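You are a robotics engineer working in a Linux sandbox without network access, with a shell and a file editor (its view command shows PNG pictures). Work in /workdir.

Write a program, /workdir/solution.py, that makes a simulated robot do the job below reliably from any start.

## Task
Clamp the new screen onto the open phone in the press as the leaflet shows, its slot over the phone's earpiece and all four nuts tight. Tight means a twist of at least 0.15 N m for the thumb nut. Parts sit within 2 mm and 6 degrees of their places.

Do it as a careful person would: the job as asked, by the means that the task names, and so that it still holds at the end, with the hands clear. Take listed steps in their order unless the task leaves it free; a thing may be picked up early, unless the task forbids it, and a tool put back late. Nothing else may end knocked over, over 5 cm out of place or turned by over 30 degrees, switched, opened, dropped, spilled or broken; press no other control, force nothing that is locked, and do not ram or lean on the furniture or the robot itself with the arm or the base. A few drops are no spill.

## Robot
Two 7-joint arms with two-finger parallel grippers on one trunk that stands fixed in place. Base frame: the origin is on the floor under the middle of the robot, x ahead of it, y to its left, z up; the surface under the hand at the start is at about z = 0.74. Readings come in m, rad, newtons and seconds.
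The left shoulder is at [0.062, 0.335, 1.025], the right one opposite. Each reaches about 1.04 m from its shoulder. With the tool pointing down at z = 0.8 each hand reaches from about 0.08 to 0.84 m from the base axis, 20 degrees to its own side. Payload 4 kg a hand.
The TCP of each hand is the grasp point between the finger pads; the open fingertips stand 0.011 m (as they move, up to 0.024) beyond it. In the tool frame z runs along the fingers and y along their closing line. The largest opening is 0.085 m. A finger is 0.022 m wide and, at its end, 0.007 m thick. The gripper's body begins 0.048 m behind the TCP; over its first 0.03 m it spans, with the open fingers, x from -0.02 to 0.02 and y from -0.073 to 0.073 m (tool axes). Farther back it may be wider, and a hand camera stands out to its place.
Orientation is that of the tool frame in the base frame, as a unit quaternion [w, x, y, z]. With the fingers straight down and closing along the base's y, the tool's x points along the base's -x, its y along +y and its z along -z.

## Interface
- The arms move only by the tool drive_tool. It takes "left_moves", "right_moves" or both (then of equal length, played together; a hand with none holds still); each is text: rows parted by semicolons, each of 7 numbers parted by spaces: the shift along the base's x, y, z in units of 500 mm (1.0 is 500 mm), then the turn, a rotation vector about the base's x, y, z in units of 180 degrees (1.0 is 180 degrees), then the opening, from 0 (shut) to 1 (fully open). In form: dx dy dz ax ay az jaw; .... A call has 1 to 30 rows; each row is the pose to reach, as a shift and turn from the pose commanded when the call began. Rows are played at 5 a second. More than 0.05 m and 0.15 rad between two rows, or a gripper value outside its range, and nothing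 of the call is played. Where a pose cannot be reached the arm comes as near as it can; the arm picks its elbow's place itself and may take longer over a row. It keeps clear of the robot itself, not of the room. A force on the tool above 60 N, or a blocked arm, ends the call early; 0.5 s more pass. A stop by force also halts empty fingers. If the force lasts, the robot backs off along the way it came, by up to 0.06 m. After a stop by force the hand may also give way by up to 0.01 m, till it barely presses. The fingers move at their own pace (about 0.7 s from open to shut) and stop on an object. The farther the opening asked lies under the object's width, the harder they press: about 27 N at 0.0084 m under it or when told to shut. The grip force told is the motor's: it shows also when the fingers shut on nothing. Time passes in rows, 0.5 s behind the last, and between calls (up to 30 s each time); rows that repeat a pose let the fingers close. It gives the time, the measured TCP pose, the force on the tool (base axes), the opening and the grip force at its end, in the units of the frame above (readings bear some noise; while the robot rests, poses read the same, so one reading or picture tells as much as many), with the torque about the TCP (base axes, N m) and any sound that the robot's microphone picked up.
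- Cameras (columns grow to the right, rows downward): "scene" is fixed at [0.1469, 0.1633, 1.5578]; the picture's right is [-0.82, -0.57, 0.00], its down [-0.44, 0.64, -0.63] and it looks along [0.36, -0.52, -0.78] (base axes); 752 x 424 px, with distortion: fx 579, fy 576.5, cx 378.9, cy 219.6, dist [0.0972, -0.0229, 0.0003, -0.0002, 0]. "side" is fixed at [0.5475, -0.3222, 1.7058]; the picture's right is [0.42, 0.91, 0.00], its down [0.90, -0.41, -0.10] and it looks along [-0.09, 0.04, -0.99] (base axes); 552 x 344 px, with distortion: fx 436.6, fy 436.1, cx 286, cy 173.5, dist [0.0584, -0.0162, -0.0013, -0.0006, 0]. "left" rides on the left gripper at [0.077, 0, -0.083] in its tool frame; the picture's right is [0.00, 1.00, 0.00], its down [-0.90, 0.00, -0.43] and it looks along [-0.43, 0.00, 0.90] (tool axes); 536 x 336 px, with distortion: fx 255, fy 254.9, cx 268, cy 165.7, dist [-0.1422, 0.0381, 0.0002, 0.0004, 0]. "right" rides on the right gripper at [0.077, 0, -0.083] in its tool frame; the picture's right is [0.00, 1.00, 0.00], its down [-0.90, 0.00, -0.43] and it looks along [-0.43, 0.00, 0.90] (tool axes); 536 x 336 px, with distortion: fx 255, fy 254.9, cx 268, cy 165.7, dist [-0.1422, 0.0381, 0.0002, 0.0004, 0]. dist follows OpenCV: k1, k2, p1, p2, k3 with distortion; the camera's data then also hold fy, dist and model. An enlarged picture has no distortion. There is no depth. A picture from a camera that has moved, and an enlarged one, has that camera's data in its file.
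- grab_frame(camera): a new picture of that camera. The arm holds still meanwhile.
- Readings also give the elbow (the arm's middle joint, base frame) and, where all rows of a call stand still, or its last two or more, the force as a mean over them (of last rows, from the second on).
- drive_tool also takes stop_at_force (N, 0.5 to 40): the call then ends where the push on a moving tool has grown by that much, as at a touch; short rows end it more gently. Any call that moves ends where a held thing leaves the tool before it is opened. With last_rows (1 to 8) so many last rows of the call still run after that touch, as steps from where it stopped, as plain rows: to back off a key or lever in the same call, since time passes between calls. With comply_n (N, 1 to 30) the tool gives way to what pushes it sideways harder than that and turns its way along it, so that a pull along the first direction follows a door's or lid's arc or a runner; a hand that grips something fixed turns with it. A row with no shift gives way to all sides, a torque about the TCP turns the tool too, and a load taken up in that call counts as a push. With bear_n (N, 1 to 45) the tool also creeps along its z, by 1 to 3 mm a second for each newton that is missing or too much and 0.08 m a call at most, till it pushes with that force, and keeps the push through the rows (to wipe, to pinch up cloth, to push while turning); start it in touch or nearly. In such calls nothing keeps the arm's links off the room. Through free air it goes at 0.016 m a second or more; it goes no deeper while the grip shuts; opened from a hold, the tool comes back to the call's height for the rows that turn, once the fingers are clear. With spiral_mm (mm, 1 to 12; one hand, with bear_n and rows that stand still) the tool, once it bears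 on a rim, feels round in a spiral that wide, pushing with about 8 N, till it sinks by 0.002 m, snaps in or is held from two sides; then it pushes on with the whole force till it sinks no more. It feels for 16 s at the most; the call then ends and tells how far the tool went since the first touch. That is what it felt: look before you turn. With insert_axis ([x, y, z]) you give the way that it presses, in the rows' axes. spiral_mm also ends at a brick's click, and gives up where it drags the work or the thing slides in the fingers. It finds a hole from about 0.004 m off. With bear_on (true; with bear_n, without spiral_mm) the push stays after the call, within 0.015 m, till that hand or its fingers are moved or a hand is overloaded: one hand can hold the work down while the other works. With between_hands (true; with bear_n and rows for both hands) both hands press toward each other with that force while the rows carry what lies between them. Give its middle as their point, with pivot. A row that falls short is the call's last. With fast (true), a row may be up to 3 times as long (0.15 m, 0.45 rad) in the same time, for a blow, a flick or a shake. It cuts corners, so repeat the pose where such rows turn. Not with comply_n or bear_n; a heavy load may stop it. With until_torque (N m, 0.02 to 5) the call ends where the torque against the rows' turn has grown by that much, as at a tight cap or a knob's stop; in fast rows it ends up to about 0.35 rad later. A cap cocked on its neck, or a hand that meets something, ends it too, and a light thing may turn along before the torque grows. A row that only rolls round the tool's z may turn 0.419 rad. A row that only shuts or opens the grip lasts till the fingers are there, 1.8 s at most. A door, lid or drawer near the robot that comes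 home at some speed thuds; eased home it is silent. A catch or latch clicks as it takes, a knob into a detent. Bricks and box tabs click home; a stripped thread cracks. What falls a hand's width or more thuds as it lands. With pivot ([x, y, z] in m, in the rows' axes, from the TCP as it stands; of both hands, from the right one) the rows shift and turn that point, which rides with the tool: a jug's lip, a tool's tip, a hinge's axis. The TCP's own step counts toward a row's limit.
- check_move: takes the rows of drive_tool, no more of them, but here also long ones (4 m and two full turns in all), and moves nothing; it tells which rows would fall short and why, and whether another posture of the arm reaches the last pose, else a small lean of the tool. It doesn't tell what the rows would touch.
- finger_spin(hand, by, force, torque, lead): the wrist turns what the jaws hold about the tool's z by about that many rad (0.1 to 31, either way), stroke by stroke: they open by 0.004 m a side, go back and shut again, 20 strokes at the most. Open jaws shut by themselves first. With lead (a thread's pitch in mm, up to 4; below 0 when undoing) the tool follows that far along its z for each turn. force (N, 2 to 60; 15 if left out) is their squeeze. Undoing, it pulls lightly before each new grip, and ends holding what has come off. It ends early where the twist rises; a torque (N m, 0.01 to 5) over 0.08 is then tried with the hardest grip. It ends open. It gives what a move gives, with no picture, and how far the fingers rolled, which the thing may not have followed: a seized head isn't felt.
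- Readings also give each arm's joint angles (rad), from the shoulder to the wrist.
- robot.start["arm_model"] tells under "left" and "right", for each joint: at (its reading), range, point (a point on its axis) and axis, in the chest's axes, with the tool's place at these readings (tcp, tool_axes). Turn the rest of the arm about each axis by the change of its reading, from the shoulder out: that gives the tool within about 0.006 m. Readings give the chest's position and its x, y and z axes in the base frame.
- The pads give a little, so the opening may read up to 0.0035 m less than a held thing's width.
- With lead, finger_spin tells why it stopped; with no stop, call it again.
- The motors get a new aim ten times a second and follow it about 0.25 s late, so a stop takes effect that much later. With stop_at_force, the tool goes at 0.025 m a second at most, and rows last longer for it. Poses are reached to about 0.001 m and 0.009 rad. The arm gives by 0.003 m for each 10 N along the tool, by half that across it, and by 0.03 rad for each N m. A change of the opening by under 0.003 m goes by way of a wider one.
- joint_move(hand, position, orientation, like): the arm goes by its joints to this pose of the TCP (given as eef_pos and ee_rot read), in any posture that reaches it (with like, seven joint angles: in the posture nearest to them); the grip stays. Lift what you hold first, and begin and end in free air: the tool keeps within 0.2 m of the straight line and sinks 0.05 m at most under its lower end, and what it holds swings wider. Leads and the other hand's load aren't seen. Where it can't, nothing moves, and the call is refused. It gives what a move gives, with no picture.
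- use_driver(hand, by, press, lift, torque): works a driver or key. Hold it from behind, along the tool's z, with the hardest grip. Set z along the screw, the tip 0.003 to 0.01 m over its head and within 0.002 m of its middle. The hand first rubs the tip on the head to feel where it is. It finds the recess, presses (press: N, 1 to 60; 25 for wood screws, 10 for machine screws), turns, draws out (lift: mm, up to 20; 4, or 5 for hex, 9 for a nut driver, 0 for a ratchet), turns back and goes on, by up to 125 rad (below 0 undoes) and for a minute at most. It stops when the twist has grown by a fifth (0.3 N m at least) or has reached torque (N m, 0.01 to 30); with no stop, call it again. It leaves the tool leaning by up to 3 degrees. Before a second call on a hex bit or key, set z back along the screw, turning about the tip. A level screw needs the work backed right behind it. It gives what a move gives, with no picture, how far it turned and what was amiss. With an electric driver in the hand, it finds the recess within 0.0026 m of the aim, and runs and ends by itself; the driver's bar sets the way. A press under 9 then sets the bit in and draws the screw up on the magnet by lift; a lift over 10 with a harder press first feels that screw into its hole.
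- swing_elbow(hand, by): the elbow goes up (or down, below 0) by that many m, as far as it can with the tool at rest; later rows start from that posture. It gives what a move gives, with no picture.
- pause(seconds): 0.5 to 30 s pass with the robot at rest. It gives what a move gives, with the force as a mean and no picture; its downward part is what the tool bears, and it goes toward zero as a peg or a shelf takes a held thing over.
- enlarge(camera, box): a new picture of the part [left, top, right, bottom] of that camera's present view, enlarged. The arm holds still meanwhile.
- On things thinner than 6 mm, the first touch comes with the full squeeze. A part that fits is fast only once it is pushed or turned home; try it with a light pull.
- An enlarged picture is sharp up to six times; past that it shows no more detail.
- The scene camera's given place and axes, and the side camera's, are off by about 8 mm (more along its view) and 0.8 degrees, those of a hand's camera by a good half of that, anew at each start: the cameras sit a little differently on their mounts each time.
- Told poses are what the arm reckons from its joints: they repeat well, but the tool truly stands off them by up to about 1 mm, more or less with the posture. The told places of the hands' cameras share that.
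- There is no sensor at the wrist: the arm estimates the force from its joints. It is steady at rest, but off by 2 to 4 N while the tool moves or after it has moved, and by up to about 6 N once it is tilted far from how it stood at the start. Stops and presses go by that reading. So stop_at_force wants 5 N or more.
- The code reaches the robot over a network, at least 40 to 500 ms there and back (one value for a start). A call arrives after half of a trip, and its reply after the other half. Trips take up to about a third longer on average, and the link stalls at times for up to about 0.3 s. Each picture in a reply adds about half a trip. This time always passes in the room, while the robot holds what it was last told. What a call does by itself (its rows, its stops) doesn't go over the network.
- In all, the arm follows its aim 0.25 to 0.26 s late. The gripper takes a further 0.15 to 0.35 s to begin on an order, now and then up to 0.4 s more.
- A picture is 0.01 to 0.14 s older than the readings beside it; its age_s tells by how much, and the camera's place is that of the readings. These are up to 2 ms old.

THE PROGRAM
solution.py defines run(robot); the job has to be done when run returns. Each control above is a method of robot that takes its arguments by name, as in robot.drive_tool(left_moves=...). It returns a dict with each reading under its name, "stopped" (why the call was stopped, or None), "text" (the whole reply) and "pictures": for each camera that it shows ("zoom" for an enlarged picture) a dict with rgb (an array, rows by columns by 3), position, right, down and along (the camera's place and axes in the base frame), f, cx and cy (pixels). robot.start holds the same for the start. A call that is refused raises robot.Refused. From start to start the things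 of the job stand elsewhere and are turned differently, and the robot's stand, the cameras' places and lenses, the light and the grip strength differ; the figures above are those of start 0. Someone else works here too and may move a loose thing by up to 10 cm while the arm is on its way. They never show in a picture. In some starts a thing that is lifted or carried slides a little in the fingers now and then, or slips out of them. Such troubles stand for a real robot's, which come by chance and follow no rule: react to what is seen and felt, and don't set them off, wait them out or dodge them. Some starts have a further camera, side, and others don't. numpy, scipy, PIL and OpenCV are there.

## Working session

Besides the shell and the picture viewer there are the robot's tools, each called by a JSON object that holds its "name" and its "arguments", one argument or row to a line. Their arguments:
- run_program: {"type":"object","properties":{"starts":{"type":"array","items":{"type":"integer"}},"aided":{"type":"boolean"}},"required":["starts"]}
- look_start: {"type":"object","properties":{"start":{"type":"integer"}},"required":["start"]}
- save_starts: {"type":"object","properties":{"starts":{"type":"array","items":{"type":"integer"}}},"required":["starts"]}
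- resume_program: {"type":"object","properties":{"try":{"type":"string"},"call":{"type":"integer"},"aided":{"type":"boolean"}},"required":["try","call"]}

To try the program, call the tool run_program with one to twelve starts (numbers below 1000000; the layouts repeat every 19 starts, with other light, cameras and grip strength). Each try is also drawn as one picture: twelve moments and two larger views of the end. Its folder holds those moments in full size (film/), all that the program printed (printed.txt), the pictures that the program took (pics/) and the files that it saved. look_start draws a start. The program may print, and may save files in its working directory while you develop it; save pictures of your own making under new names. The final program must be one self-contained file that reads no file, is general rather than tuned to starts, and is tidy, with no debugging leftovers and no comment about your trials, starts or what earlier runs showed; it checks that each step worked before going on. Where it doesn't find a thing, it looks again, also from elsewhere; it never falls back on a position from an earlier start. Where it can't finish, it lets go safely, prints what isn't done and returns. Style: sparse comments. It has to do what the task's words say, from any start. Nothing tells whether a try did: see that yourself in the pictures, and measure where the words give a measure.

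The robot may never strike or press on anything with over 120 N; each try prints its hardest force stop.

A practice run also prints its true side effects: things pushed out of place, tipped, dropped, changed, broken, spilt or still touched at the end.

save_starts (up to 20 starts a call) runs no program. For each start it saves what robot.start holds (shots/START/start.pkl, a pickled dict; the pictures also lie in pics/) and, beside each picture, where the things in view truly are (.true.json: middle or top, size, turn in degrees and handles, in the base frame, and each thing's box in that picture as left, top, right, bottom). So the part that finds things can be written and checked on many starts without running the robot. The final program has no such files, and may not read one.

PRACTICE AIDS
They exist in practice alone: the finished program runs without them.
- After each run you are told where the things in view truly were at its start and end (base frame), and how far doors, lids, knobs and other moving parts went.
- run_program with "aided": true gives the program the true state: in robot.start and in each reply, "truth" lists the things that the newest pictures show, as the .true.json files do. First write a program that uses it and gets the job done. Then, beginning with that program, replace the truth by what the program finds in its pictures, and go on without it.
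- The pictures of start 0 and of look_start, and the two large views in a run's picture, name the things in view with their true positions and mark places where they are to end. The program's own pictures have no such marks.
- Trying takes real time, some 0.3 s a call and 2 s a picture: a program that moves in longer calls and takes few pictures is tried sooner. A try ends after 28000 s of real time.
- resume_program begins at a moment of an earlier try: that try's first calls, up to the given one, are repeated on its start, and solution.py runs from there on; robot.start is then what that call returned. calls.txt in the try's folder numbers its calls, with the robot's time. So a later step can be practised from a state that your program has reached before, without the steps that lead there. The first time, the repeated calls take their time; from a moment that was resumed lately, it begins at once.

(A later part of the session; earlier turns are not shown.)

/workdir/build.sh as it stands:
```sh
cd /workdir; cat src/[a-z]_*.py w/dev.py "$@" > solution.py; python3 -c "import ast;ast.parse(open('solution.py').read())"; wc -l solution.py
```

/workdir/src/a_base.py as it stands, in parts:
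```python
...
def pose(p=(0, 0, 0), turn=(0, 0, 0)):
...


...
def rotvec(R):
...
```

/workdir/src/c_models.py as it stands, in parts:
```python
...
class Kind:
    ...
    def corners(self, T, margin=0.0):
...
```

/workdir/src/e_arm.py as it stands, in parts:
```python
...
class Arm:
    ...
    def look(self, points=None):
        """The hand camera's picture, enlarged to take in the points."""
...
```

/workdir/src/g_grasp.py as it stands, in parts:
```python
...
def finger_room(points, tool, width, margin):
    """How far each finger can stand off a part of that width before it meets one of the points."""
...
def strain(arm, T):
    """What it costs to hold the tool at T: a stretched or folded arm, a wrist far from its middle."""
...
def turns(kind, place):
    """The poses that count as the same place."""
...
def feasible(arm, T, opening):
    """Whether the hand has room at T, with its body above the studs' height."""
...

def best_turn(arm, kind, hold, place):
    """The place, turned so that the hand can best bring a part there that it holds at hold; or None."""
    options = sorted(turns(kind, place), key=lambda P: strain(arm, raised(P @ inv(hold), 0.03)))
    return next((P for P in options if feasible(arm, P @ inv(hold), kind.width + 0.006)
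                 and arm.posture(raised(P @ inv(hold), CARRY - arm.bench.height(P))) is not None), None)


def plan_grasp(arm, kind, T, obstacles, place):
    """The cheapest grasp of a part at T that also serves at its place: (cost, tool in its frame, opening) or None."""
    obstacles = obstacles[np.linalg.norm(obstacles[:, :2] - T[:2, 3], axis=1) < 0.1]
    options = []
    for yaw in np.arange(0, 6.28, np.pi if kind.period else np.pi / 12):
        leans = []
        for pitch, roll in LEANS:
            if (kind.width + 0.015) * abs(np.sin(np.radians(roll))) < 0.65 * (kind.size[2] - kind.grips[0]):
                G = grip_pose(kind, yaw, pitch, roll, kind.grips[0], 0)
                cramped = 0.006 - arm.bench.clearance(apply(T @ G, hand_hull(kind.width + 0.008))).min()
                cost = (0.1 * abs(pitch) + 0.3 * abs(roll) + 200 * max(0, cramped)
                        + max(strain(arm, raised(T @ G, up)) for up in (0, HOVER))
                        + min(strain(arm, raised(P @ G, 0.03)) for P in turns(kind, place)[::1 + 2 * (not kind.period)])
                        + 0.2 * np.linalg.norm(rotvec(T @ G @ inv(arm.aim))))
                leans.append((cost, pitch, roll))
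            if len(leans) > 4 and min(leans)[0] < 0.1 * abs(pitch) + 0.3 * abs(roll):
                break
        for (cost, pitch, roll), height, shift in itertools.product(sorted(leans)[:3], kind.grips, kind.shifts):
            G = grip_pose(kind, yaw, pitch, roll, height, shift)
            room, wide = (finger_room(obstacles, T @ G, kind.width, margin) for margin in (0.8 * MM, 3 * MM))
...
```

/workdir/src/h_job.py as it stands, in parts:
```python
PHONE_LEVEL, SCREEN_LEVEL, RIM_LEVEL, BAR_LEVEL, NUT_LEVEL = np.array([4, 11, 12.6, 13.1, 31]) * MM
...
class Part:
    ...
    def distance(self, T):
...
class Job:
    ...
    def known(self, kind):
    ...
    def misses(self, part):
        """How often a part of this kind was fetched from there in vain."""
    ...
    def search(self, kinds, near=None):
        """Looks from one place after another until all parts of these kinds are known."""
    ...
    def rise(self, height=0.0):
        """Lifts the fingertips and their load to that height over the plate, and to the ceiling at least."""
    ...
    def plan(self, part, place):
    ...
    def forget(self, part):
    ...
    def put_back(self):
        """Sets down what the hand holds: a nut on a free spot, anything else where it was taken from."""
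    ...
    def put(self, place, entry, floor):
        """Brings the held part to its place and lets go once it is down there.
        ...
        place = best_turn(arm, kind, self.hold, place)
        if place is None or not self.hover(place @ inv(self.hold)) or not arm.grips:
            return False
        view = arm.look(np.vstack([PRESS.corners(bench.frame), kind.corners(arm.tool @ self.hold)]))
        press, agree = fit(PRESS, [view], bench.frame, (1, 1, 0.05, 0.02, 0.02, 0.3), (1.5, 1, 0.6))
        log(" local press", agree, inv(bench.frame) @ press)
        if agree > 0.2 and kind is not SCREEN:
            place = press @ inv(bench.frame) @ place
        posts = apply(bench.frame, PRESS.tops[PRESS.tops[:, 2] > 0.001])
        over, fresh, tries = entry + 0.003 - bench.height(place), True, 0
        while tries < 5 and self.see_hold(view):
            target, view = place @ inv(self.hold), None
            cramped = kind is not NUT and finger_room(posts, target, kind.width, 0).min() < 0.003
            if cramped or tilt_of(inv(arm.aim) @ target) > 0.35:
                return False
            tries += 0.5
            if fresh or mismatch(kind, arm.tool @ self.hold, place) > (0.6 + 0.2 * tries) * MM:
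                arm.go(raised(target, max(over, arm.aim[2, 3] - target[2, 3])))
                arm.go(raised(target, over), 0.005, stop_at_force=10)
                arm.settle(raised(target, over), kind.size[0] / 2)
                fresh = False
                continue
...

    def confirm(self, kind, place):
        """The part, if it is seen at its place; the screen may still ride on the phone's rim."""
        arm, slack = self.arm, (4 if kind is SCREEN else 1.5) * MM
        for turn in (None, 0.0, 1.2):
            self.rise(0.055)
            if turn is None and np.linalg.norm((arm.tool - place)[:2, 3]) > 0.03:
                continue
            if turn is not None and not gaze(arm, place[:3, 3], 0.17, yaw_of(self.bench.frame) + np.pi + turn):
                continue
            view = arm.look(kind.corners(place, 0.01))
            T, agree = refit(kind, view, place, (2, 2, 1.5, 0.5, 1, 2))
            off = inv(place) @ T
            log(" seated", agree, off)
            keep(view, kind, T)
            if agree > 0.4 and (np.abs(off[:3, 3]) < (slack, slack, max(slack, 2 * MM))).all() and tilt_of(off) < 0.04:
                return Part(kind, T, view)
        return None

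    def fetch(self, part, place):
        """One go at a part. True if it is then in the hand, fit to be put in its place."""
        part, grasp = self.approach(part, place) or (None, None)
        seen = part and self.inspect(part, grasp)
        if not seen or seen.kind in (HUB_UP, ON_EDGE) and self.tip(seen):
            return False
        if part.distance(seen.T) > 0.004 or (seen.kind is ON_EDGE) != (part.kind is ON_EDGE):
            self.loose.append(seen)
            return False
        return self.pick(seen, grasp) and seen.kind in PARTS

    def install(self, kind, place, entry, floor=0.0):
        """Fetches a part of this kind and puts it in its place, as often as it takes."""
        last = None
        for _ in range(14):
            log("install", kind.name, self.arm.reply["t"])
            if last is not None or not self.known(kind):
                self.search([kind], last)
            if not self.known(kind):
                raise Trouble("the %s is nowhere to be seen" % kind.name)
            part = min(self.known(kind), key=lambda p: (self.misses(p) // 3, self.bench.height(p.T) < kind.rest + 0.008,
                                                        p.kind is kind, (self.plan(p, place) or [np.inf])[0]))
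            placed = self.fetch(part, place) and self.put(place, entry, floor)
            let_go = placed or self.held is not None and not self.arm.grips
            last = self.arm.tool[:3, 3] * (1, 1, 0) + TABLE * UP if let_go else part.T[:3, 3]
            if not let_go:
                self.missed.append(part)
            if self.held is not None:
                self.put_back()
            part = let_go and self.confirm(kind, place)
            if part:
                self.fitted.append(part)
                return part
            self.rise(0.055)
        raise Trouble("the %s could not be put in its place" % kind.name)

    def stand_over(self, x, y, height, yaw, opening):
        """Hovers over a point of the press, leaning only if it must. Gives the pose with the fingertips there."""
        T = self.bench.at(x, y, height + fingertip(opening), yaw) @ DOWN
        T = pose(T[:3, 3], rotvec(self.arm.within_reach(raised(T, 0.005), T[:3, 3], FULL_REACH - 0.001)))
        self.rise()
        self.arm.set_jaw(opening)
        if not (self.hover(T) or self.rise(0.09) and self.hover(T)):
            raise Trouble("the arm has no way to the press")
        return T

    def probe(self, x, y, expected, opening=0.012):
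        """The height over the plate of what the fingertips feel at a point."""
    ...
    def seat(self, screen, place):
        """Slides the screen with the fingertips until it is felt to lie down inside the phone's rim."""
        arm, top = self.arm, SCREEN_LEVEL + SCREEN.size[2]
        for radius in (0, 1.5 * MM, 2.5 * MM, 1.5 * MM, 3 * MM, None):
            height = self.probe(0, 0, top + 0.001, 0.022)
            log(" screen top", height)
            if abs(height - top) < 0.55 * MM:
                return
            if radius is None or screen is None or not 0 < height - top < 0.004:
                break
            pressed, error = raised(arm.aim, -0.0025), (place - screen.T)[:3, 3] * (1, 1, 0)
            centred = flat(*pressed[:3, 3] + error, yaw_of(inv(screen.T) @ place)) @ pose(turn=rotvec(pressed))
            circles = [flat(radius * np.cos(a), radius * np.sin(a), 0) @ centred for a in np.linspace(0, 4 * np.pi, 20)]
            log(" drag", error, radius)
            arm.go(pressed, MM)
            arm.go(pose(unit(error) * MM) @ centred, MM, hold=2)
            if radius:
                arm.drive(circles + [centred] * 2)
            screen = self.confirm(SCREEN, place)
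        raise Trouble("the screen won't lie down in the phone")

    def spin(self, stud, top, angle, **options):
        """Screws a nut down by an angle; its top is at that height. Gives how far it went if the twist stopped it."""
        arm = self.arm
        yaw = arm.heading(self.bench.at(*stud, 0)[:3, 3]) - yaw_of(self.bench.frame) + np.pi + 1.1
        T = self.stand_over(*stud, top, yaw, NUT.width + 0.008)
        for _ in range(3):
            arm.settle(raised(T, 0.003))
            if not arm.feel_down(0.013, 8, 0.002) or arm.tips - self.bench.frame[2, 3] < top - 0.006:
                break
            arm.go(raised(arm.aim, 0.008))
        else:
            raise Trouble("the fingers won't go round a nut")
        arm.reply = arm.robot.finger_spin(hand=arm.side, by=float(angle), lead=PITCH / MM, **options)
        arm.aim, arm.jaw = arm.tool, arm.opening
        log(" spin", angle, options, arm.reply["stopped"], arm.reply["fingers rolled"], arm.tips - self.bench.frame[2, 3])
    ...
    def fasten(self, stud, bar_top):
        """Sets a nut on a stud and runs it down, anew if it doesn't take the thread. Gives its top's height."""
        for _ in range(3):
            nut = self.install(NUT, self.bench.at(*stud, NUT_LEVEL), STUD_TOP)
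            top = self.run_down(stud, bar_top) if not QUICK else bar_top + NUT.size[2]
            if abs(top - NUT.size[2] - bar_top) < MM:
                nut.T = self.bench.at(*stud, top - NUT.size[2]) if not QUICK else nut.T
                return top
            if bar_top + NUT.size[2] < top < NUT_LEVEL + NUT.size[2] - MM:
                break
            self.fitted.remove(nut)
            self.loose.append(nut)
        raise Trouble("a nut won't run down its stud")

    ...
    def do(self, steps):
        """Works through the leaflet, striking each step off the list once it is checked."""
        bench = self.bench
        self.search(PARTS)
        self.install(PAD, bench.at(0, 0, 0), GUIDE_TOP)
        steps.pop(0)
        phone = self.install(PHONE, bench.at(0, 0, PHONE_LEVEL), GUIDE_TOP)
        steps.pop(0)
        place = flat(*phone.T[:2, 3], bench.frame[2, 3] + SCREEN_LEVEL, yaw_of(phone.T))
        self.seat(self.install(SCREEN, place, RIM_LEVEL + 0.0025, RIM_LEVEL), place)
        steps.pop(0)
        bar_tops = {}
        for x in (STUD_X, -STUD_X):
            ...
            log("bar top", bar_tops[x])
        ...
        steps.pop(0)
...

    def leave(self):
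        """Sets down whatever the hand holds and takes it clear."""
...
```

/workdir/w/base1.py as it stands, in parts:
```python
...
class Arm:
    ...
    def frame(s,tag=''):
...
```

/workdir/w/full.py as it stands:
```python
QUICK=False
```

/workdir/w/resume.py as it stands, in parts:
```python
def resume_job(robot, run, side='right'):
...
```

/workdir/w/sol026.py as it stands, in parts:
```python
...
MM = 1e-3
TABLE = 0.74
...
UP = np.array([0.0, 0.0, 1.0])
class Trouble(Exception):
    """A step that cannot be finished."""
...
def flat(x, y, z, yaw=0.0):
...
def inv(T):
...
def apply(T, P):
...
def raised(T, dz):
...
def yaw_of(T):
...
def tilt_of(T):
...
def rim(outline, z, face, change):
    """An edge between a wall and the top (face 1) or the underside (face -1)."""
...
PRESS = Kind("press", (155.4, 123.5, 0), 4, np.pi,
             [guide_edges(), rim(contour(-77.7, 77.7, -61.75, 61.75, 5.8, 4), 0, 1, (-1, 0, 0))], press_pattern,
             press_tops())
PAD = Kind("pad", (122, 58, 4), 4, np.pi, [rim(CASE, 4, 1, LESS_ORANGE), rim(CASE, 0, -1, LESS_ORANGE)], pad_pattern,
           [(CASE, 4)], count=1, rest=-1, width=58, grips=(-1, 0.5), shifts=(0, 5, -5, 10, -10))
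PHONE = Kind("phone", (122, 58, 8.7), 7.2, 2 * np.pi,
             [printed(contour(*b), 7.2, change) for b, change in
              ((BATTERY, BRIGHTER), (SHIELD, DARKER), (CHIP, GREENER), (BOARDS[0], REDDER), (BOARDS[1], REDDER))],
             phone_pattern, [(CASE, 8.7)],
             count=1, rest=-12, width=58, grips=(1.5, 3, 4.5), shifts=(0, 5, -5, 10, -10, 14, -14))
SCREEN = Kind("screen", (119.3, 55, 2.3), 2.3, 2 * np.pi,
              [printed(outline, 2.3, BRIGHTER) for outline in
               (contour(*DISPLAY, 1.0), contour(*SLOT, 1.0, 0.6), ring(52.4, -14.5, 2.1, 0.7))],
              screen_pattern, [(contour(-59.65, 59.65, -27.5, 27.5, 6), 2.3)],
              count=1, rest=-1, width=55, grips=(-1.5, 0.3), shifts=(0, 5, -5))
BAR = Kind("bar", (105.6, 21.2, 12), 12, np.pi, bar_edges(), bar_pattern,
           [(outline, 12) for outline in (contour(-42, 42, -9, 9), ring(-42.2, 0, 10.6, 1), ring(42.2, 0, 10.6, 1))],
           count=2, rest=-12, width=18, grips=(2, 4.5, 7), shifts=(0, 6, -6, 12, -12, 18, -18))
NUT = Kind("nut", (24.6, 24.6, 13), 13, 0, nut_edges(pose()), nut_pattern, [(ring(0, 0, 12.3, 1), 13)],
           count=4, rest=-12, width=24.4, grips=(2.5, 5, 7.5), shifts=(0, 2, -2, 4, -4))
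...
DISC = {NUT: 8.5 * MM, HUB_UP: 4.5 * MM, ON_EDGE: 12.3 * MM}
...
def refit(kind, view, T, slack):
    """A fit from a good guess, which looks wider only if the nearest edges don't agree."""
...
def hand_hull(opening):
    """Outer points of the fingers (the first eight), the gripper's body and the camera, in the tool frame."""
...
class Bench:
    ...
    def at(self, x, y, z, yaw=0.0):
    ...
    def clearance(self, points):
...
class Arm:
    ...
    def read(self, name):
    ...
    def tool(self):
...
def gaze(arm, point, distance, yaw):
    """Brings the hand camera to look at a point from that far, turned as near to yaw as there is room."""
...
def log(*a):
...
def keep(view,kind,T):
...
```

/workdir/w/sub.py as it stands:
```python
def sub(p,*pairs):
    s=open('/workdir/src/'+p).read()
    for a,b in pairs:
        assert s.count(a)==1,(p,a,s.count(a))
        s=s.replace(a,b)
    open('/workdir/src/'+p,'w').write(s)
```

```bash
cd /workdir && sed -n '/install phone/,/install screen/p' runs/027_start111/log.txt | cut -c1-170 | head -90
```

```text
[46] install phone 89.4
[49]   notice phone 1 [0.7, 0.7] (-125.9 203.5 -11.9 | -0.1 0.1 -33.8)
[49]   notice screen 1 []
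[49]   notice bar 2 [0.55] (5.7 163.1 -12.0 | 0.1 0.0 86.3)
[49]   notice nut 4 [0.94, 0.94, 0.94, 0.93, 0.93] (-125.2 17.2 -11.8 | -0.0 0.1 -0.0) (-0.3 255.8 -12.0 | -0.0 0.1 -0.0) (-150.9 65.0 -11.8 | -0.0 0.1 -0.0)
[49]  grasp 0.1482 (0.0 -0.0 20.9 | 180.0 0.0 -0.0) 0.066
[52]  low look 0.9179 (-126.2 203.6 -12.1 | -0.1 -0.0 -33.9) 
[55]  closed 0.058 20.5 (-0.1 0.3 21.5 | 179.8 -0.2 0.1)
[56]  hold 0.9254 (-0.1 1.0 21.4 | 179.9 -0.1 0.0) (0.1 -1.0 0.1 | -0.1 -0.0 -0.0)
[58]  hold 0.9104 (-0.0 0.8 21.8 | 179.9 -0.0 -0.0) (0.0 0.2 -0.3 | -0.0 -0.1 0.0)
[59]  STOPPED stopped (right hand): the held thing left the tool; the commanded pose is now the measured one
[64]  seated 0.0 (0.0 0.0 0.0 | 0.0 0.0 0.0)
[66]  seated 0.0 (0.0 0.0 0.0 | 0.0 0.0 0.0)
[66] install phone 124.5
[68]   notice phone 1 [0.54, 0.54] (-29.8 89.9 -7.3 | -6.2 -1.9 -16.6)
[68]   notice screen 1 [0.95, 0.95, 0.06] (26.8 -152.3 -1.0 | -0.0 0.1 -9.5)
[68]   notice bar 2 [0.98, 0.98, 0.91, 0.91] (78.7 163.9 -12.1 | 0.1 0.0 74.1) (5.7 163.9 -12.0 | 0.1 0.0 86.3)
[68]   notice nut 4 [0.75, 0.73, 0.73, 0.73, 0.72, 0.72] (73.1 261.5 -12.2 | -0.0 0.1 2.1) (-124.5 18.0 -11.8 | -0.0 0.1 -0.0) (-0.6 256.5 -12.0 | -0.0 0.1 -0.0) (-150.4 
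[71]   notice phone 1 [0.71, 0.7] (-29.3 89.2 -5.3 | -8.3 -2.6 -16.6)
[71]   notice screen 1 []
[71]   notice bar 2 [0.99, 0.99, 0.98, 0.98] (78.7 164.2 -12.1 | 0.1 0.0 74.0) (5.4 164.1 -12.0 | 0.1 0.0 86.2)
[71]   notice nut 4 [0.95, 0.94, 0.79, 0.79, 0.55] (-0.6 256.8 -12.0 | -0.0 0.1 -0.0) (-150.8 65.8 -11.8 | -0.0 0.1 -0.0) (-125.0 17.9 -11.8 | -0.0 0.1 -0.0)
[71]  grasp 2.336 (-15.0 0.0 21.4 | 180.0 -3.0 -0.0) 0.066
[74]  low look 0.9179 (-29.3 89.0 -4.9 | -8.9 -2.8 -16.5) 
[78]  closed 0.058 17.6 (13.9 0.3 22.3 | 180.0 -3.1 -0.0)
[79]  hold 0.9179 (13.9 0.8 22.4 | 179.7 -3.2 -0.3) (0.0 -0.8 -0.1 | -0.3 0.1 0.3)
[81]  hold 0.9179 (13.8 1.0 22.1 | 179.6 -3.2 -0.3) (-0.2 -0.2 0.3 | -0.1 -0.0 -0.0)
[83]  local press 0.2826 (0.1 -0.3 0.0 | 0.0 0.0 0.0)
[83]  hold 0.9179 (13.6 1.2 22.0 | 179.5 -3.2 -0.3) (-0.2 -0.2 0.1 | -0.1 -0.0 0.0)
[83]  spot False
[87] install phone 173.6
[91]   notice phone 1 [0.72, 0.72] (-29.0 89.6 -5.6 | -7.3 -2.3 -16.6)
[91]   notice screen 1 [0.6] (26.7 -152.8 -1.0 | -0.0 0.1 -9.5)
[91]   notice bar 2 [0.99, 0.99, 0.98, 0.98] (78.7 164.3 -12.1 | 0.1 0.0 74.0) (5.5 164.5 -12.0 | 0.1 0.0 86.4)
[91]   notice nut 4 [0.92, 0.92, 0.79, 0.79] (-0.5 257.1 -12.0 | -0.0 0.1 -0.0) (-150.7 66.0 -11.8 | -0.0 0.1 -0.0)
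[91]  grasp 3.0839 (-15.0 0.0 22.9 | 180.0 -3.0 -0.0) 0.066
[94]  low look 0.9179 (-29.1 89.5 -5.0 | -8.8 -2.8 -16.5) 
[97]  closed 0.058 16.8 (13.7 0.3 24.0 | 179.8 -3.1 0.3)
[98]  hold 0.9254 (13.8 0.9 23.9 | 179.5 -3.2 0.1) (0.1 -0.9 0.1 | -0.5 0.1 -0.1)
[100]  hold 0.9179 (13.9 1.0 23.9 | 179.2 -3.2 0.1) (0.1 -0.1 -0.0 | -0.2 -0.0 0.0)
[102]  local press 0.3525 (-0.1 -0.1 0.0 | 0.0 -0.0 0.0)
[102]  hold 0.9179 (13.4 0.8 23.6 | 179.1 -3.1 0.0) (-0.5 0.2 0.3 | -0.2 -0.0 0.0)
[102]  spot False
[106] install phone 208.5
[110]   notice phone 1 [0.72, 0.72] (-27.9 88.9 -5.1 | -9.2 -2.8 -16.5)
[110]   notice screen 1 [0.6] (26.8 -152.9 -1.0 | -0.0 0.1 -9.5)
[110]   notice bar 2 [0.99, 0.99, 0.98, 0.98] (78.7 164.2 -12.1 | 0.1 0.0 74.1) (5.4 164.3 -12.0 | 0.1 0.0 86.4)
[110]   notice nut 4 [0.91, 0.91, 0.78, 0.78] (-0.6 256.9 -12.0 | -0.0 0.1 -0.0) (-150.7 65.7 -11.8 | -0.0 0.1 -0.0)
[110]  grasp 3.0797 (-15.0 0.0 22.9 | 180.0 -3.0 -0.0) 0.066
[110]  push 0.0649 (44.9 68.1 28.0 | 170.8 -2.8 -16.5) [-0.05169193  0.01537873 -0.00272756]
[118] install phone 234.6
[122]   notice phone 1 [0.53, 0.52] (-74.7 103.5 -6.9 | -6.1 -1.5 -17.2)
[122]   notice screen 1 [0.95, 0.95] (26.7 -152.1 -1.0 | -0.0 0.1 -9.5)
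[122]   notice bar 2 [0.98, 0.98, 0.94, 0.94] (78.7 163.9 -12.1 | 0.1 0.0 74.1) (5.7 164.2 -12.0 | 0.1 0.0 86.4)
[122]   notice nut 4 [0.79, 0.79, 0.78, 0.78, 0.77, 0.77] (-0.5 256.3 -12.0 | -0.0 0.1 0.0) (73.0 260.7 -12.2 | -0.0 0.1 5.1) (-124.5 18.1 -11.8 | -0.0 0.1 0.0) (-150.2 6
[125]   notice phone 1 [0.69, 0.69] (-74.8 103.2 -6.9 | -8.0 -1.7 -17.1)
[125]   notice screen 1 []
[125]   notice bar 2 [0.98, 0.98] (5.5 164.0 -12.0 | 0.1 0.0 86.4)
[125]   notice nut 4 [0.95, 0.95, 0.87, 0.87, 0.54] (-0.5 256.2 -12.0 | -0.0 0.1 0.0) (-124.5 18.1 -11.8 | -0.0 0.1 0.0) (-150.2 65.6 -11.8 | -0.0 0.1 -0.0)
[125]  grasp 0.0461 (0.0 -0.0 20.9 | 180.0 0.0 -0.0) 0.066
[128]  low look 0.9179 (-74.8 103.3 -6.0 | -8.7 -1.8 -16.9) 
[131]  closed 0.058 20.9 (-0.0 0.1 21.1 | -180.0 0.1 0.0)
[132]  hold 0.9179 (-0.1 0.9 21.2 | 179.7 0.0 0.0) (-0.1 -0.9 -0.1 | -0.3 0.1 -0.0)
[134]  hold 0.9179 (-0.1 1.0 21.2 | 179.6 0.0 0.0) (0.0 -0.1 -0.0 | -0.1 -0.0 -0.0)
[136]  local press 0.3158 (-0.6 0.6 -0.0 | 0.0 0.0 0.4)
[136]  hold 0.9254 (-0.3 0.8 24.1 | -179.8 0.2 -0.4) (-0.2 0.2 -2.9 | 0.6 -0.2 0.5)
[140]  hold 0.9179 (-0.6 0.9 23.7 | -179.7 0.1 0.0) (-0.3 -0.0 0.4 | 0.1 0.1 -0.5)
[141]  down False -0.0003 0.0079 (-0.2 -0.4 -0.3 | 0.0 0.1 -0.4) [-2.5 -0.2  3.7]
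[145]  seated 0.9254 (-0.4 0.3 -0.3 | 0.0 -0.1 0.0)
[145] install screen 281.0
```

```bash
cd /workdir && cat > /tmp/e.py <<'E'
exec(open('w/sub.py').read())
sub('g_grasp.py',
('''def best_turn(arm, kind, hold, place):
    """The place, turned so that the hand can best bring a part there that it holds at hold; or None."""
    options = sorted(turns(kind, place), key=lambda P: strain(arm, raised(P @ inv(hold), 0.03)))
    return next((P for P in options if feasible(arm, P @ inv(hold), kind.width + 0.006)
''','''def cramped(arm, kind, tool):
    """Whether the fingers that hold a part there lack room between the press's guides and studs."""
    posts = apply(arm.bench.frame, PRESS.tops[PRESS.tops[:, 2] > 0.001])
    return kind not in DISC and finger_room(posts, tool, kind.width, 0).min() < 0.003


def best_turn(arm, kind, hold, place):
    """The place, turned so that the hand can best bring a part there that it holds at hold; or None."""
    options = sorted(turns(kind, place), key=lambda P: strain(arm, raised(P @ inv(hold), 0.03)))
    return next((P for P in options if not cramped(arm, kind, P @ inv(hold))
                 and feasible(arm, P @ inv(hold), kind.width + 0.006)
'''),
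('''                cramped = 0.006 - arm.bench.clearance(apply(T @ G, hand_hull(kind.width + 0.008))).min()
                cost = (0.1 * abs(pitch) + 0.3 * abs(roll) + 200 * max(0, cramped)
''','''                clearance = arm.bench.clearance(apply(T @ G, hand_hull(kind.width + 0.008))).min()
                cost = (0.1 * abs(pitch) + 0.3 * abs(roll) + 200 * max(0, 0.006 - clearance)
'''))
sub('h_job.py',
('''        posts = apply(bench.frame, PRESS.tops[PRESS.tops[:, 2] > 0.001])
''',''),
('''            cramped = kind is not NUT and finger_room(posts, target, kind.width, 0).min() < 0.003
            if cramped or tilt_of''','''            if cramped(arm, kind, target) or tilt_of'''),
('''        arm, slack = self.arm, (4 if kind is SCREEN else 1.5) * MM
''','''        arm, slack, sure = self.arm, (4 if kind is SCREEN else 1.5) * MM, 0.4 if kind in (BAR, NUT) else 0.62
'''),
('''            if agree > 0.4 and (np.abs(off[:3, 3]) < (slack, slack, max(slack, 2 * MM))).all() and tilt_of(off) < 0.04:
''','''            near = (np.abs(off[:3, 3]) < (slack, slack, max(slack, 2 * MM))).all()
            if agree > sure and near and tilt_of(off) < 0.04:
'''),
('''        """Slides the screen with the fingertips until it is felt to lie down inside the phone's rim."""''',
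 '''        """Slides the screen with the fingertips. True once it is felt to lie down inside the phone's rim."""'''),
('''            if abs(height - top) < 0.55 * MM:
                return
''','''            if abs(height - top) < 0.55 * MM:
                return True
'''),
('''            screen = self.confirm(SCREEN, place)
        raise Trouble("the screen won't lie down in the phone")
''','''            screen = self.confirm(SCREEN, place)
        return False

    def take_back(self, part):
        """Counts a part as loose again."""
        self.fitted.remove(part)
        self.loose.append(part)

    def lay_screen(self, phone):
        place = flat(*phone.T[:2, 3], self.bench.frame[2, 3] + SCREEN_LEVEL, yaw_of(phone.T))
        for _ in range(3):
            screen = self.install(SCREEN, place, RIM_LEVEL + 0.0025, RIM_LEVEL)
            if self.seat(screen, place):
                return
            self.take_back(screen)
        raise Trouble("the screen won't lie down in the phone")
'''),
('''            self.fitted.remove(nut)
            self.loose.append(nut)
''','''            self.take_back(nut)
'''),
('''        place = flat(*phone.T[:2, 3], bench.frame[2, 3] + SCREEN_LEVEL, yaw_of(phone.T))
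        self.seat(self.install(SCREEN, place, RIM_LEVEL + 0.0025, RIM_LEVEL), place)
''','''        self.lay_screen(phone)
'''))
E
python3 /tmp/e.py; cat w/x6.py; cat > w/x7.py <<'E'

def run(robot):
    job=resume_job(robot,'027_start99'); arm=job.arm; b=job.bench
    phone=Part(PHONE,b.at(0.0002,-0.0003,PHONE_LEVEL))
    job.fitted=[Part(PAD,b.at(0,0,0)),phone]
    place=flat(*phone.T[:2, 3], b.frame[2, 3] + SCREEN_LEVEL, yaw_of(phone.T))
    try:
        print(job.confirm(SCREEN,place))
        job.search([SCREEN],arm.tool[:3,3]*(1,1,0)+TABLE*UP)
        job.lay_screen(phone)
    except Trouble as t:
        print('TROUBLE',t)
    job.leave()
E
cat w/dev.py; sh build.sh w/quick.py w/resume.py w/x4.py w/x7.py
```

```text
def run(robot):
    job=resume_job(robot,'022_start51'); arm=job.arm; b=job.bench
    studs=fill(job,4)
    def yaws():
        job.rise(0.07); t=truth(arm,('thumb nut',))
        return [[(c[2],y) for c,y in t if np.hypot(c[0]-s[0]*1000,c[1]-s[1]*1000)<10] for s in studs]
    try:
        log(yaws())
        for force in (15,15,40,40,40):
            for s in studs[:2] if force==15 else studs:
                job.spin(s,0.038,2.5,torque=TWIST,force=force); log(yaws())
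    except Exception: log(_tb.format_exc())


import pickle as _pickle, traceback as _tb, time as _time
def show(T): return '(%.1f %.1f %.1f | %.1f %.1f %.1f)'%(*(T[:3,3]*1000),*np.degrees(Rotation.from_matrix(T[:3,:3]).as_euler('xyz')))
_n=[0]
def log(*a):
    with open('log.txt','a') as f: print('[%d]'%_n[0],*[show(x) if isinstance(x,np.ndarray) and x.shape==(4,4) else round(float(x),4) if isinstance(x,(float,np.floating)) or isinstance(x,np.ndarray) and x.ndim==0 else x for x in a],file=f)
def keep(view,kind,T):
    with open('kept.pkl','ab') as f: _pickle.dump((_n[0],kind.name,T,{k:v for k,v in view.__dict__.items() if k!='smooth'}),f)
class _Spy:
    def __init__(s,r): s.r=r; s.start=r.start; s.Refused=r.Refused
    def __getattr__(s,name):
        def call(**k):
            _n[0]+=1; out=getattr(s.r,name)(**k)
            with open('replies.txt','a') as f: print(_n[0],name,{a:b for a,b in k.items() if 'moves' not in a},'|',out.get('stopped'),'|',out['text'][:600].replace('\n',' / ') if name=='finger_spin' else '',file=f)
            return out
        return call
_run=run
def run(robot):
    try: _run(_Spy(robot))
    except Exception as e: log(_tb.format_exc()); print('FAILED',repr(e),'at call',_n[0])
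    log('cpu',_time.process_time())
1580 solution.py
```

{"name": "resume_program", "arguments": {
  "try": "027_start99",
  "call": 107
}}

```text
start 99: the program ran to its end; ended at 2309 s after 491 calls; force stops 0; side effects: none; picture: runs/028_start99/film.png
truly, at the start (base frame, m): press pad middle [0.544, -0.41, 0.755], turned -92.0 degrees; open phone middle [0.591, -0.063, 0.746], turned 44.0 degrees; new screen middle [0.696, -0.42, 0.754], turned -96.0 degrees; pressure bar middle [0.69, -0.051, 0.748], turned 79.0 degrees; pressure bar middle [0.757, -0.13, 0.748], turned -96.0 degrees; thumb nut middle [0.548, -0.161, 0.749], turned -164.0 degrees; thumb nut middle [0.591, -0.182, 0.749], turned 96.0 degrees; thumb nut middle [0.528, -0.259, 0.749], turned -44.0 degrees; thumb nut middle [0.499, -0.308, 0.749], turned -69.0 degrees; blue patch lead middle [0.588, 0.291, 0.743]; blue network plug middle [0.709, 0.313, 0.745], turned -90.0 degrees; blue network plug middle [0.709, 0.269, 0.745], turned -90.0 degrees; white patch lead middle [0.589, 0.183, 0.742]; focus bracket middle [0.61, 0.794, 0.764], turned -84.0 degrees
truly, at the end (base frame, m): press pad middle [0.67, -0.255, 0.756], turned -90.0 degrees; open phone middle [0.67, -0.255, 0.762], turned -90.0 degrees; new screen middle [0.67, -0.255, 0.766], turned -90.0 degrees; pressure bar middle [0.69, -0.051, 0.748], turned 79.0 degrees; pressure bar middle [0.757, -0.13, 0.748], turned -96.0 degrees; thumb nut middle [0.548, -0.161, 0.749], turned -164.0 degrees; thumb nut middle [0.591, -0.182, 0.749], turned 96.0 degrees; thumb nut middle [0.528, -0.259, 0.749], turned -44.0 degrees; thumb nut middle [0.499, -0.308, 0.749], turned -69.0 degrees; long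 parts mat middle [0.62, -0.415, 0.747], turned -94.0 degrees; leaflet middle [0.892, -0.227, 0.875], turned -91.0 degrees; blue patch lead middle [0.588, 0.291, 0.743]; yellow usb plug middle [0.707, 0.053, 0.744], turned -90.0 degrees; yellow patch lead middle [0.588, 0.075, 0.742]; blue network plug middle [0.709, 0.313, 0.745], turned -90.0 degrees; yellow barrel plug middle [0.708, 0.097, 0.745], turned -90.0 degrees
None
TROUBLE the screen could not be put in its place
```

```bash
cd /workdir && head -70 runs/028_start99/log.txt | cut -c1-170; grep -c . runs/028_start99/log.txt
```

```text
[2]  seated 0.4405 (-2.4 0.6 0.2 | 0.4 1.1 0.3)
[5]  seated 0.4643 (-2.0 3.7 1.1 | 0.2 0.5 0.3)
[7]  seated 0.2857 (-2.2 -1.6 1.1 | 0.1 -0.2 1.1)
[9]   notice screen 1 [0.78, 0.77, 0.77, 0.26] (-1.9 -7.0 12.5 | 0.0 0.0 1.8)
[9]   notice bar 2 [0.98, 0.91] (86.9 125.4 -12.0 | 0.0 0.0 83.9) (19.9 204.4 -12.0 | 0.0 0.0 79.4)
[9]   notice nut 4 [0.84, 0.78, 0.75, 0.72, 0.22] (-171.9 -53.1 -12.0 | 0.0 0.0 0.0) (-79.4 74.0 -12.0 | 0.0 0.0 -0.0) (-142.3 -3.8 -12.0 | 0.0 0.0 0.0) (-122.6 94.8 -12.
[9] install screen 248.9
[12]   notice screen 1 [0.82, 0.31] (-1.7 -7.3 12.3 | 0.0 0.0 1.9)
[12]   notice bar 2 [0.97, 0.97, 0.6] (87.2 125.2 -12.0 | 0.0 0.0 83.9) (20.3 204.1 -12.0 | 0.0 0.0 79.3)
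[12]   notice nut 4 [0.9, 0.9, 0.76, 0.76] (-171.8 -53.5 -12.0 | 0.0 0.0 0.0) (-142.2 -4.0 -12.0 | 0.0 0.0 -0.0)
[12]  grasp 4.8487 (-1.0 -1.5 20.9 | 180.0 -3.0 -0.0) 0.0594
[15]  low look 1.0 (-1.5 -7.3 12.8 | -0.0 0.1 1.9) 
[21]  closed 0.0467 0.1 (-0.8 -1.8 22.5 | 179.7 -3.0 -0.2)
[23] install screen 282.1
[27]   notice screen 1 [0.85, 0.85, 0.84, 0.32] (-0.6 0.4 8.8 | 0.0 0.0 0.2)
[27]   notice bar 2 [0.98, 0.98, 0.92, 0.92, 0.27] (87.0 125.2 -12.0 | 0.0 0.0 83.9) (20.1 203.9 -12.0 | 0.0 0.0 79.5)
[27]   notice nut 4 [0.84, 0.84, 0.76, 0.76, 0.75, 0.75] (-171.5 -53.3 -12.0 | 0.0 0.0 0.0) (-79.1 73.7 -12.0 | 0.0 0.0 -0.0) (-141.9 -4.0 -12.0 | 0.0 0.0 0.0) (-122.2 94
[29]   notice screen 1 [0.82, 0.26] (-0.1 0.1 10.8 | 0.0 0.0 0.0)
[29]   notice bar 2 [0.6] (20.3 204.0 -12.0 | 0.0 0.0 79.3)
[29]   notice nut 4 [0.96, 0.96, 0.84, 0.84, 0.77, 0.77] (-171.9 -53.5 -12.0 | 0.0 0.0 -0.0) (-142.1 -4.0 -12.0 | 0.0 0.0 -0.0) (-79.0 73.5 -12.0 | 0.0 0.0 -0.0) (-122.3 
[29]  grasp None None None
[29]  push None None None
[29] install screen 296.9
[31]   notice screen 1 [0.82, 0.27] (-0.0 0.2 10.8 | 0.0 0.0 0.1)
[31]   notice bar 2 [0.6] (20.3 204.2 -12.0 | 0.0 0.0 79.3)
[31]   notice nut 4 [0.93, 0.93, 0.83, 0.83, 0.76, 0.76] (-171.5 -53.3 -12.0 | 0.0 0.0 -0.0) (-142.0 -4.0 -12.0 | 0.0 0.0 -0.0) (-78.9 73.7 -12.0 | 0.0 0.0 0.0) (-122.2 9
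[31]  grasp None None None
[31]  push None None None
[31] install screen 300.2
[33]   notice screen 1 [0.91, 0.91, 0.91, 0.91, 0.35] (-0.4 0.5 10.6 | 0.0 0.0 -0.1)
[33]   notice bar 2 [0.98, 0.98, 0.91, 0.91] (86.9 125.4 -12.0 | 0.0 0.0 83.9) (19.9 204.3 -12.0 | 0.0 0.0 79.4)
[33]   notice nut 4 [0.81, 0.81, 0.78, 0.78, 0.75, 0.75] (-171.9 -53.2 -12.0 | 0.0 0.0 -0.0) (-79.5 74.0 -12.0 | 0.0 0.0 -0.0) (-142.4 -3.8 -12.0 | 0.0 0.0 -0.0) (-122.6 
[35]   notice screen 1 [0.63, 0.63, 0.63, 0.63, 0.31] (-0.9 1.0 8.7 | 0.0 0.0 0.3)
[35]   notice bar 2 [0.98, 0.98, 0.9, 0.9] (86.8 125.5 -12.0 | 0.0 0.0 83.9) (19.9 204.4 -12.0 | 0.0 0.0 79.5)
[35]   notice nut 4 [0.82, 0.82, 0.73, 0.73, 0.71, 0.71] (-171.8 -53.0 -12.0 | 0.0 0.0 0.0) (-79.4 73.9 -12.0 | 0.0 0.0 -0.0) (-142.3 -3.6 -12.0 | 0.0 0.0 0.0) (-122.5 94
[37]   notice screen 1 [0.96, 0.96, 0.65, 0.37, 0.36, 0.15] (-0.5 -0.2 10.6 | 0.0 0.0 -0.1)
[37]   notice bar 2 [0.96, 0.96, 0.96, 0.96] (87.0 125.4 -12.0 | 0.0 0.0 83.9) (20.0 204.1 -12.0 | 0.0 0.0 79.5)
[37]   notice nut 4 [0.83, 0.83, 0.78, 0.78, 0.32] (-122.5 94.1 -12.0 | 0.0 0.0 -0.0) (-79.3 73.4 -12.0 | 0.0 0.0 0.0)
[39]   notice screen 1 [0.6, 0.4, 0.36, 0.32, 0.18] (-0.1 -0.2 10.6 | 0.0 0.0 0.1)
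[39]   notice bar 2 []
[39]   notice nut 4 [0.88, 0.88, 0.86, 0.86, 0.82, 0.82] (-171.4 -53.4 -12.0 | 0.0 0.0 0.0) (-141.7 -4.1 -12.0 | 0.0 0.0 0.0) (-121.9 94.2 -12.0 | 0.0 0.0 -0.0) (-78.9 73
[41]   notice screen 1 [0.6, 0.27, 0.26, 0.14] (0.0 0.6 10.7 | 0.0 0.0 0.1)
[41]   notice bar 2 [0.6] (20.0 204.4 -12.0 | 0.0 0.0 79.5)
[41]   notice nut 4 [0.8, 0.8, 0.78, 0.78, 0.61, 0.61] (-171.5 -52.8 -12.0 | 0.0 0.0 0.0) (-141.7 -3.6 -12.0 | 0.0 0.0 -0.0) (-79.0 73.9 -12.0 | 0.0 0.0 -0.0) (-122.1 94.
[43]   notice screen 1 [0.68, 0.68, 0.68, 0.61, 0.51] (-0.0 1.0 9.8 | 0.0 0.0 0.2)
[43]   notice bar 2 [0.6] (20.1 204.4 -12.0 | 0.0 0.0 79.7)
[43]   notice nut 4 [0.75, 0.75, 0.72, 0.72, 0.71, 0.7] (-171.4 -53.2 -12.0 | 0.0 0.0 0.0) (-141.8 -3.8 -12.0 | 0.0 0.0 -0.0) (-122.1 94.5 -12.0 | 0.0 0.0 0.0) (-79.0 73.
[45]   notice screen 1 [0.2, 0.2, 0.2]
[45]   notice bar 2 []
[45]   notice nut 4 [0.92, 0.92, 0.86, 0.86, 0.86, 0.86] (-121.8 94.4 -12.0 | 0.0 0.0 -0.0) (-171.1 -53.1 -12.0 | 0.0 0.0 0.0) (-141.4 -3.9 -12.0 | 0.0 0.0 0.0) (-78.6 73
[47]   notice screen 1 [0.6, 0.6, 0.48, 0.47, 0.32] (-0.1 -0.3 10.4 | 0.0 0.0 0.2)
[47]   notice bar 2 [0.98, 0.98] (20.1 204.2 -12.0 | 0.0 0.0 79.4)
[47]   notice nut 4 [0.87, 0.87, 0.87, 0.87, 0.87, 0.87] (-141.8 -4.2 -12.0 | 0.0 0.0 0.0) (-122.1 94.1 -12.0 | 0.0 0.0 0.0) (-78.9 73.4 -12.0 | 0.0 0.0 -0.0) (-171.4 -53
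[49]   notice screen 1 [0.95, 0.95, 0.95, 0.36, 0.35] (-0.7 -0.1 10.2 | 0.0 0.0 -0.0)
[49]   notice bar 2 [0.98, 0.98, 0.86, 0.86] (86.8 125.2 -12.0 | 0.0 0.0 83.9) (19.8 203.7 -12.0 | 0.0 0.0 79.5)
[49]   notice nut 4 [0.85, 0.85, 0.8, 0.8, 0.74, 0.74] (-172.2 -53.7 -12.0 | 0.0 0.0 -0.0) (-142.3 -4.3 -12.0 | 0.0 0.0 0.0) (-79.4 73.4 -12.0 | 0.0 0.0 -0.0) (-122.8 94.
[51]   notice screen 1 [0.94, 0.94, 0.93, 0.32, 0.28] (-0.3 0.1 10.8 | 0.0 0.0 0.0)
[51]   notice bar 2 [0.98, 0.98] (20.0 203.8 -12.0 | 0.0 0.0 79.5)
[51]   notice nut 4 [0.82, 0.82, 0.77, 0.77, 0.74, 0.74] (-142.0 -4.0 -12.0 | 0.0 0.0 0.0) (-79.1 73.6 -12.0 | 0.0 0.0 0.0) (-122.3 94.4 -12.0 | 0.0 0.0 -0.0) (-171.6 -53
[53]   notice screen 1 [0.95, 0.95, 0.92, 0.33, 0.3] (-0.3 0.5 11.0 | 0.0 0.0 0.0)
[53]   notice bar 2 []
[53]   notice nut 4 [0.9, 0.9, 0.87, 0.87, 0.84, 0.84] (-172.0 -53.1 -12.0 | 0.0 0.0 0.0) (-142.2 -3.7 -12.0 | 0.0 0.0 0.0) (-122.5 94.7 -12.0 | 0.0 0.0 -0.0) (-79.3 73.9
[55]   notice screen 1 [0.88, 0.88, 0.33, 0.3] (-0.2 0.6 10.7 | 0.0 0.0 0.0)
[55]   notice bar 2 []
[55]   notice nut 4 [0.9, 0.9, 0.88, 0.88, 0.77, 0.77] (-171.5 -53.1 -12.0 | 0.0 0.0 0.0) (-122.3 94.6 -12.0 | 0.0 0.0 0.0) (-79.0 73.9 -12.0 | 0.0 0.0 -0.0) (-142.2 -3.9
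[57]   notice screen 1 [0.53, 0.34, 0.31, 0.13, 0.13] (-0.2 -0.1 10.7 | 0.0 0.0 0.0)
[57]   notice bar 2 [0.98, 0.98, 0.98, 0.98] (86.9 125.6 -12.0 | 0.0 0.0 84.0) (20.2 204.0 -12.0 | 0.0 0.0 79.4)
[57]   notice nut 4 [0.87, 0.87, 0.82, 0.82, 0.78, 0.78] (-78.9 73.5 -12.0 | 0.0 0.0 -0.0) (-122.0 94.4 -12.0 | 0.0 0.0 0.0) (-141.9 -4.1 -12.0 | 0.0 0.0 0.0)
[59]   notice screen 1 [0.78, 0.78, 0.56, 0.36] (0.3 -0.6 10.8 | 0.0 0.0 0.1)
[59]   notice bar 2 [0.6] (87.0 125.2 -12.0 | 0.0 0.0 84.1)
730
```

```bash
cd /workdir && grep -n "STUD_X" src/a_base.py src/b_view.py src/c_models.py | head -3; cat > /tmp/e.py <<'E'
exec(open('w/sub.py').read())
s=open('src/h_job.py').read()
a=s.index('    def confirm('); b=s.index('    def fetch(')
s=s[:a]+'''    def confirm(self, kind, place, guess=None):
        """The part, if it is seen at its place; the screen may still ride on the phone's rim."""
        arm = self.arm
        slack = np.array((12, 12, 4) if kind is SCREEN else (1.5, 1.5, 2)) * MM
        for turn in (None, 0.0, 1.2):
            self.rise(0.055)
            if turn is None and np.linalg.norm((arm.tool - place)[:2, 3]) > 0.03:
                continue
            if turn is not None and not gaze(arm, place[:3, 3], 0.17, yaw_of(self.bench.frame) + np.pi + turn):
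                continue
            view = arm.look(kind.corners(place, 0.012))
            T, agree = refit(kind, view, place if guess is None else guess, (2, 2, 1.5, 0.5, 1, 2))
            off = inv(place) @ T
            log(" seated", agree, off)
            keep(view, kind, T)
            square = tilt_of(off) < 0.04 and abs(yaw_of(off)) < 0.25
            if agree > (0.4 if kind in (BAR, NUT) else 0.62) and square and (np.abs(off[:3, 3]) < slack).all():
                return Part(kind, T, view)
        return None

'''+s[b:]
a=s.index('    def install('); b=s.index('    def stand_over(')
s=s[:a]+'''    def install(self, kind, place, entry, floor=0.0):
        """Fetches a part of this kind and puts it in its place, as often as it takes."""
        last = None
        for _ in range(14):
            log("install", kind.name, self.arm.reply["t"])
            if last is not None or not self.known(kind):
                self.search([kind], last)
            if not self.known(kind):
                raise Trouble("the %s is nowhere to be seen" % kind.name)
            part = min(self.known(kind), key=lambda p: (self.misses(p) // 3, self.bench.height(p.T) < kind.rest + 0.008,
                                                        p.kind is kind, (self.plan(p, place) or [np.inf])[0]))
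            # A part that was dropped or nudged may have come to lie at its place.
            landed = last is not None and part.distance(place) < (15 if kind is SCREEN else 3) * MM
            done = landed and self.confirm(kind, place, part.T if kind is SCREEN else None)
            if not done:
                placed = self.fetch(part, place) and self.put(place, entry, floor)
                let_go = placed or self.held is not None and not self.arm.grips
                last = self.arm.tool[:3, 3] * (1, 1, 0) + TABLE * UP if let_go else part.T[:3, 3]
                if not let_go:
                    self.missed.append(part)
                if self.held is not None:
                    self.put_back()
                done = let_go and self.confirm(kind, place)
            if done:
                self.forget(part)
                self.fitted.append(done)
                return done
            self.rise(0.055)
        raise Trouble("the %s could not be put in its place" % kind.name)

'''+s[b:]
open('src/h_job.py','w').write(s)
sub('h_job.py',
('''            height = self.probe(0, 0, top + 0.001, 0.022)
            log(" screen top", height)
            if abs(height - top) < 0.55 * MM:
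                return True
            if radius is None or screen is None or not 0 < height - top < 0.004:
                break
''','''            x, y, _ = apply(inv(self.bench.frame), (screen.T + place)[:3, 3] / 2)
            height = self.probe(x, y, top + 0.001, 0.022)
            log(" screen top", height)
            if abs(height - top) < 0.55 * MM and screen.distance(place) < 2 * MM:
                return True
            if radius is None or not -0.001 < height - top < 0.004:
                break
'''),
('''            screen = self.confirm(SCREEN, place)
        return False
''','''            screen = self.confirm(SCREEN, place)
            if screen is None:
                break
        return False
'''),
('''            centred = flat(*pressed[:3, 3] + error, yaw_of(inv(screen.T) @ place)) @ pose(turn=rotvec(pressed))
''','''            centred = flat(*pressed[:3, 3] + error, yaw_of(inv(screen.T) @ place)) @ pose(turn=rotvec(pressed))
'''))
E
python3 /tmp/e.py; cat > w/x7.py <<'E'

def run(robot):
    job=resume_job(robot,'027_start99'); arm=job.arm; b=job.bench
    phone=Part(PHONE,b.at(0.0002,-0.0003,PHONE_LEVEL))
    job.fitted=[Part(PAD,b.at(0,0,0)),phone]
    job.loose=[Part(SCREEN,b.at(0.025,-0.165,-0.001))]
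    f=job.fetch
    def once(part,place):
        job.fetch=f; job.forget(part); job.held=part; return False
    job.fetch=once
    try:
        job.lay_screen(phone)
    except Trouble as t:
        print('TROUBLE',t)
    job.leave()
E
sh build.sh w/quick.py w/resume.py w/x4.py w/x7.py; grep -n "def yaw_of" -A4 src/a_base.py; grep -n "def grips" -B1 -A4 src/e_arm.py
```

```text
src/a_base.py:17:STUD_X, STUD_Y, STUD_TOP = 34.2 * MM, 42.25 * MM, 34 * MM
src/c_models.py:194:        tops.append((ring(sx * STUD_X / MM, sy * STUD_Y / MM, 3, 1), STUD_TOP / MM))
1591 solution.py
59:def yaw_of(T):
60-    return np.arctan2(-T[0, 1], T[1, 1])
61-
62-
63-def tilt_of(T):
67-    @property
68:    def grips(self):
69-        return self.read("grasp_force") > 5
70-
71-    def heading(self, point):
72-        return np.arctan2(*(point - self.shoulder)[1::-1])
```

{"name": "resume_program", "arguments": {
  "try": "027_start99",
  "call": 106
}}

```text
start 99: the program ran to its end; ended at 289 s after 26 calls; force stops 0; side effects: none; picture: runs/029_start99/film.png
truly, at the start (base frame, m): press pad middle [0.544, -0.41, 0.755], turned -92.0 degrees; open phone middle [0.591, -0.063, 0.746], turned 44.0 degrees; new screen middle [0.696, -0.42, 0.754], turned -96.0 degrees; pressure bar middle [0.69, -0.051, 0.748], turned 79.0 degrees; pressure bar middle [0.757, -0.13, 0.748], turned -96.0 degrees; thumb nut middle [0.548, -0.161, 0.749], turned -164.0 degrees; thumb nut middle [0.591, -0.182, 0.749], turned 96.0 degrees; thumb nut middle [0.528, -0.259, 0.749], turned -44.0 degrees; thumb nut middle [0.499, -0.308, 0.749], turned -69.0 degrees; blue patch lead middle [0.588, 0.291, 0.743]; blue network plug middle [0.709, 0.313, 0.745], turned -90.0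 degrees; blue network plug middle [0.709, 0.269, 0.745], turned -90.0 degrees; white patch lead middle [0.589, 0.183, 0.742]; focus bracket middle [0.61, 0.794, 0.764], turned -84.0 degrees
truly, at the end (base frame, m): press pad middle [0.67, -0.255, 0.756], turned -90.0 degrees; open phone middle [0.67, -0.255, 0.762], turned -90.0 degrees; new screen middle [0.67, -0.254, 0.766], turned -90.0 degrees; pressure bar middle [0.69, -0.051, 0.748], turned 79.0 degrees; pressure bar middle [0.757, -0.13, 0.748], turned -96.0 degrees; thumb nut middle [0.548, -0.161, 0.749], turned -164.0 degrees; thumb nut middle [0.591, -0.182, 0.749], turned 96.0 degrees; thumb nut middle [0.528, -0.259, 0.749], turned -44.0 degrees; thumb nut middle [0.499, -0.308, 0.749], turned -69.0 degrees; long parts mat middle [0.62, -0.415, 0.747], turned -94.0 degrees; leaflet middle [0.892, -0.227, 0.875], turned -91.0 degrees; blue patch lead middle [0.588, 0.291, 0.743]; yellow usb plug middle [0.707, 0.053, 0.744], turned -90.0 degrees; yellow patch lead middle [0.588, 0.075, 0.742]; blue network plug middle [0.709, 0.313, 0.745], turned -90.0 degrees; yellow barrel plug middle [0.708, 0.097, 0.745], turned -90.0 degrees
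```

```bash
cd /workdir && grep -v "notice [bn]" runs/029_start99/log.txt | head -50 | cut -c1-170
```

```text
[0] install screen 230.3
[3]  seated 0.4405 (-2.4 0.5 0.8 | 0.4 0.8 0.3)
[6]  seated 0.4524 (-2.3 0.7 0.5 | 0.2 1.1 0.4)
[8]  seated 0.3095 (-1.8 -1.9 -0.7 | -0.1 -0.8 1.2)
[8] install screen 243.5
[10]   notice screen 1 [0.94, 0.94, 0.35, 0.33] (-1.7 -7.1 12.8 | 0.0 0.0 1.9)
[11]  seated 1.0 (-2.0 -6.8 1.4 | 0.0 -0.0 1.9)
[15]  screen top 0.0145
[15]  drag [ 0.00201613  0.00678712 -0.        ] 0
[19]  seated 1.0 (-0.0 1.2 0.2 | -0.0 0.1 0.1)
[23]  screen top 0.0132
```

```bash
cd /workdir && sh build.sh w/full.py && cp solution.py w/sol030.py
```

```text
1555 solution.py
```

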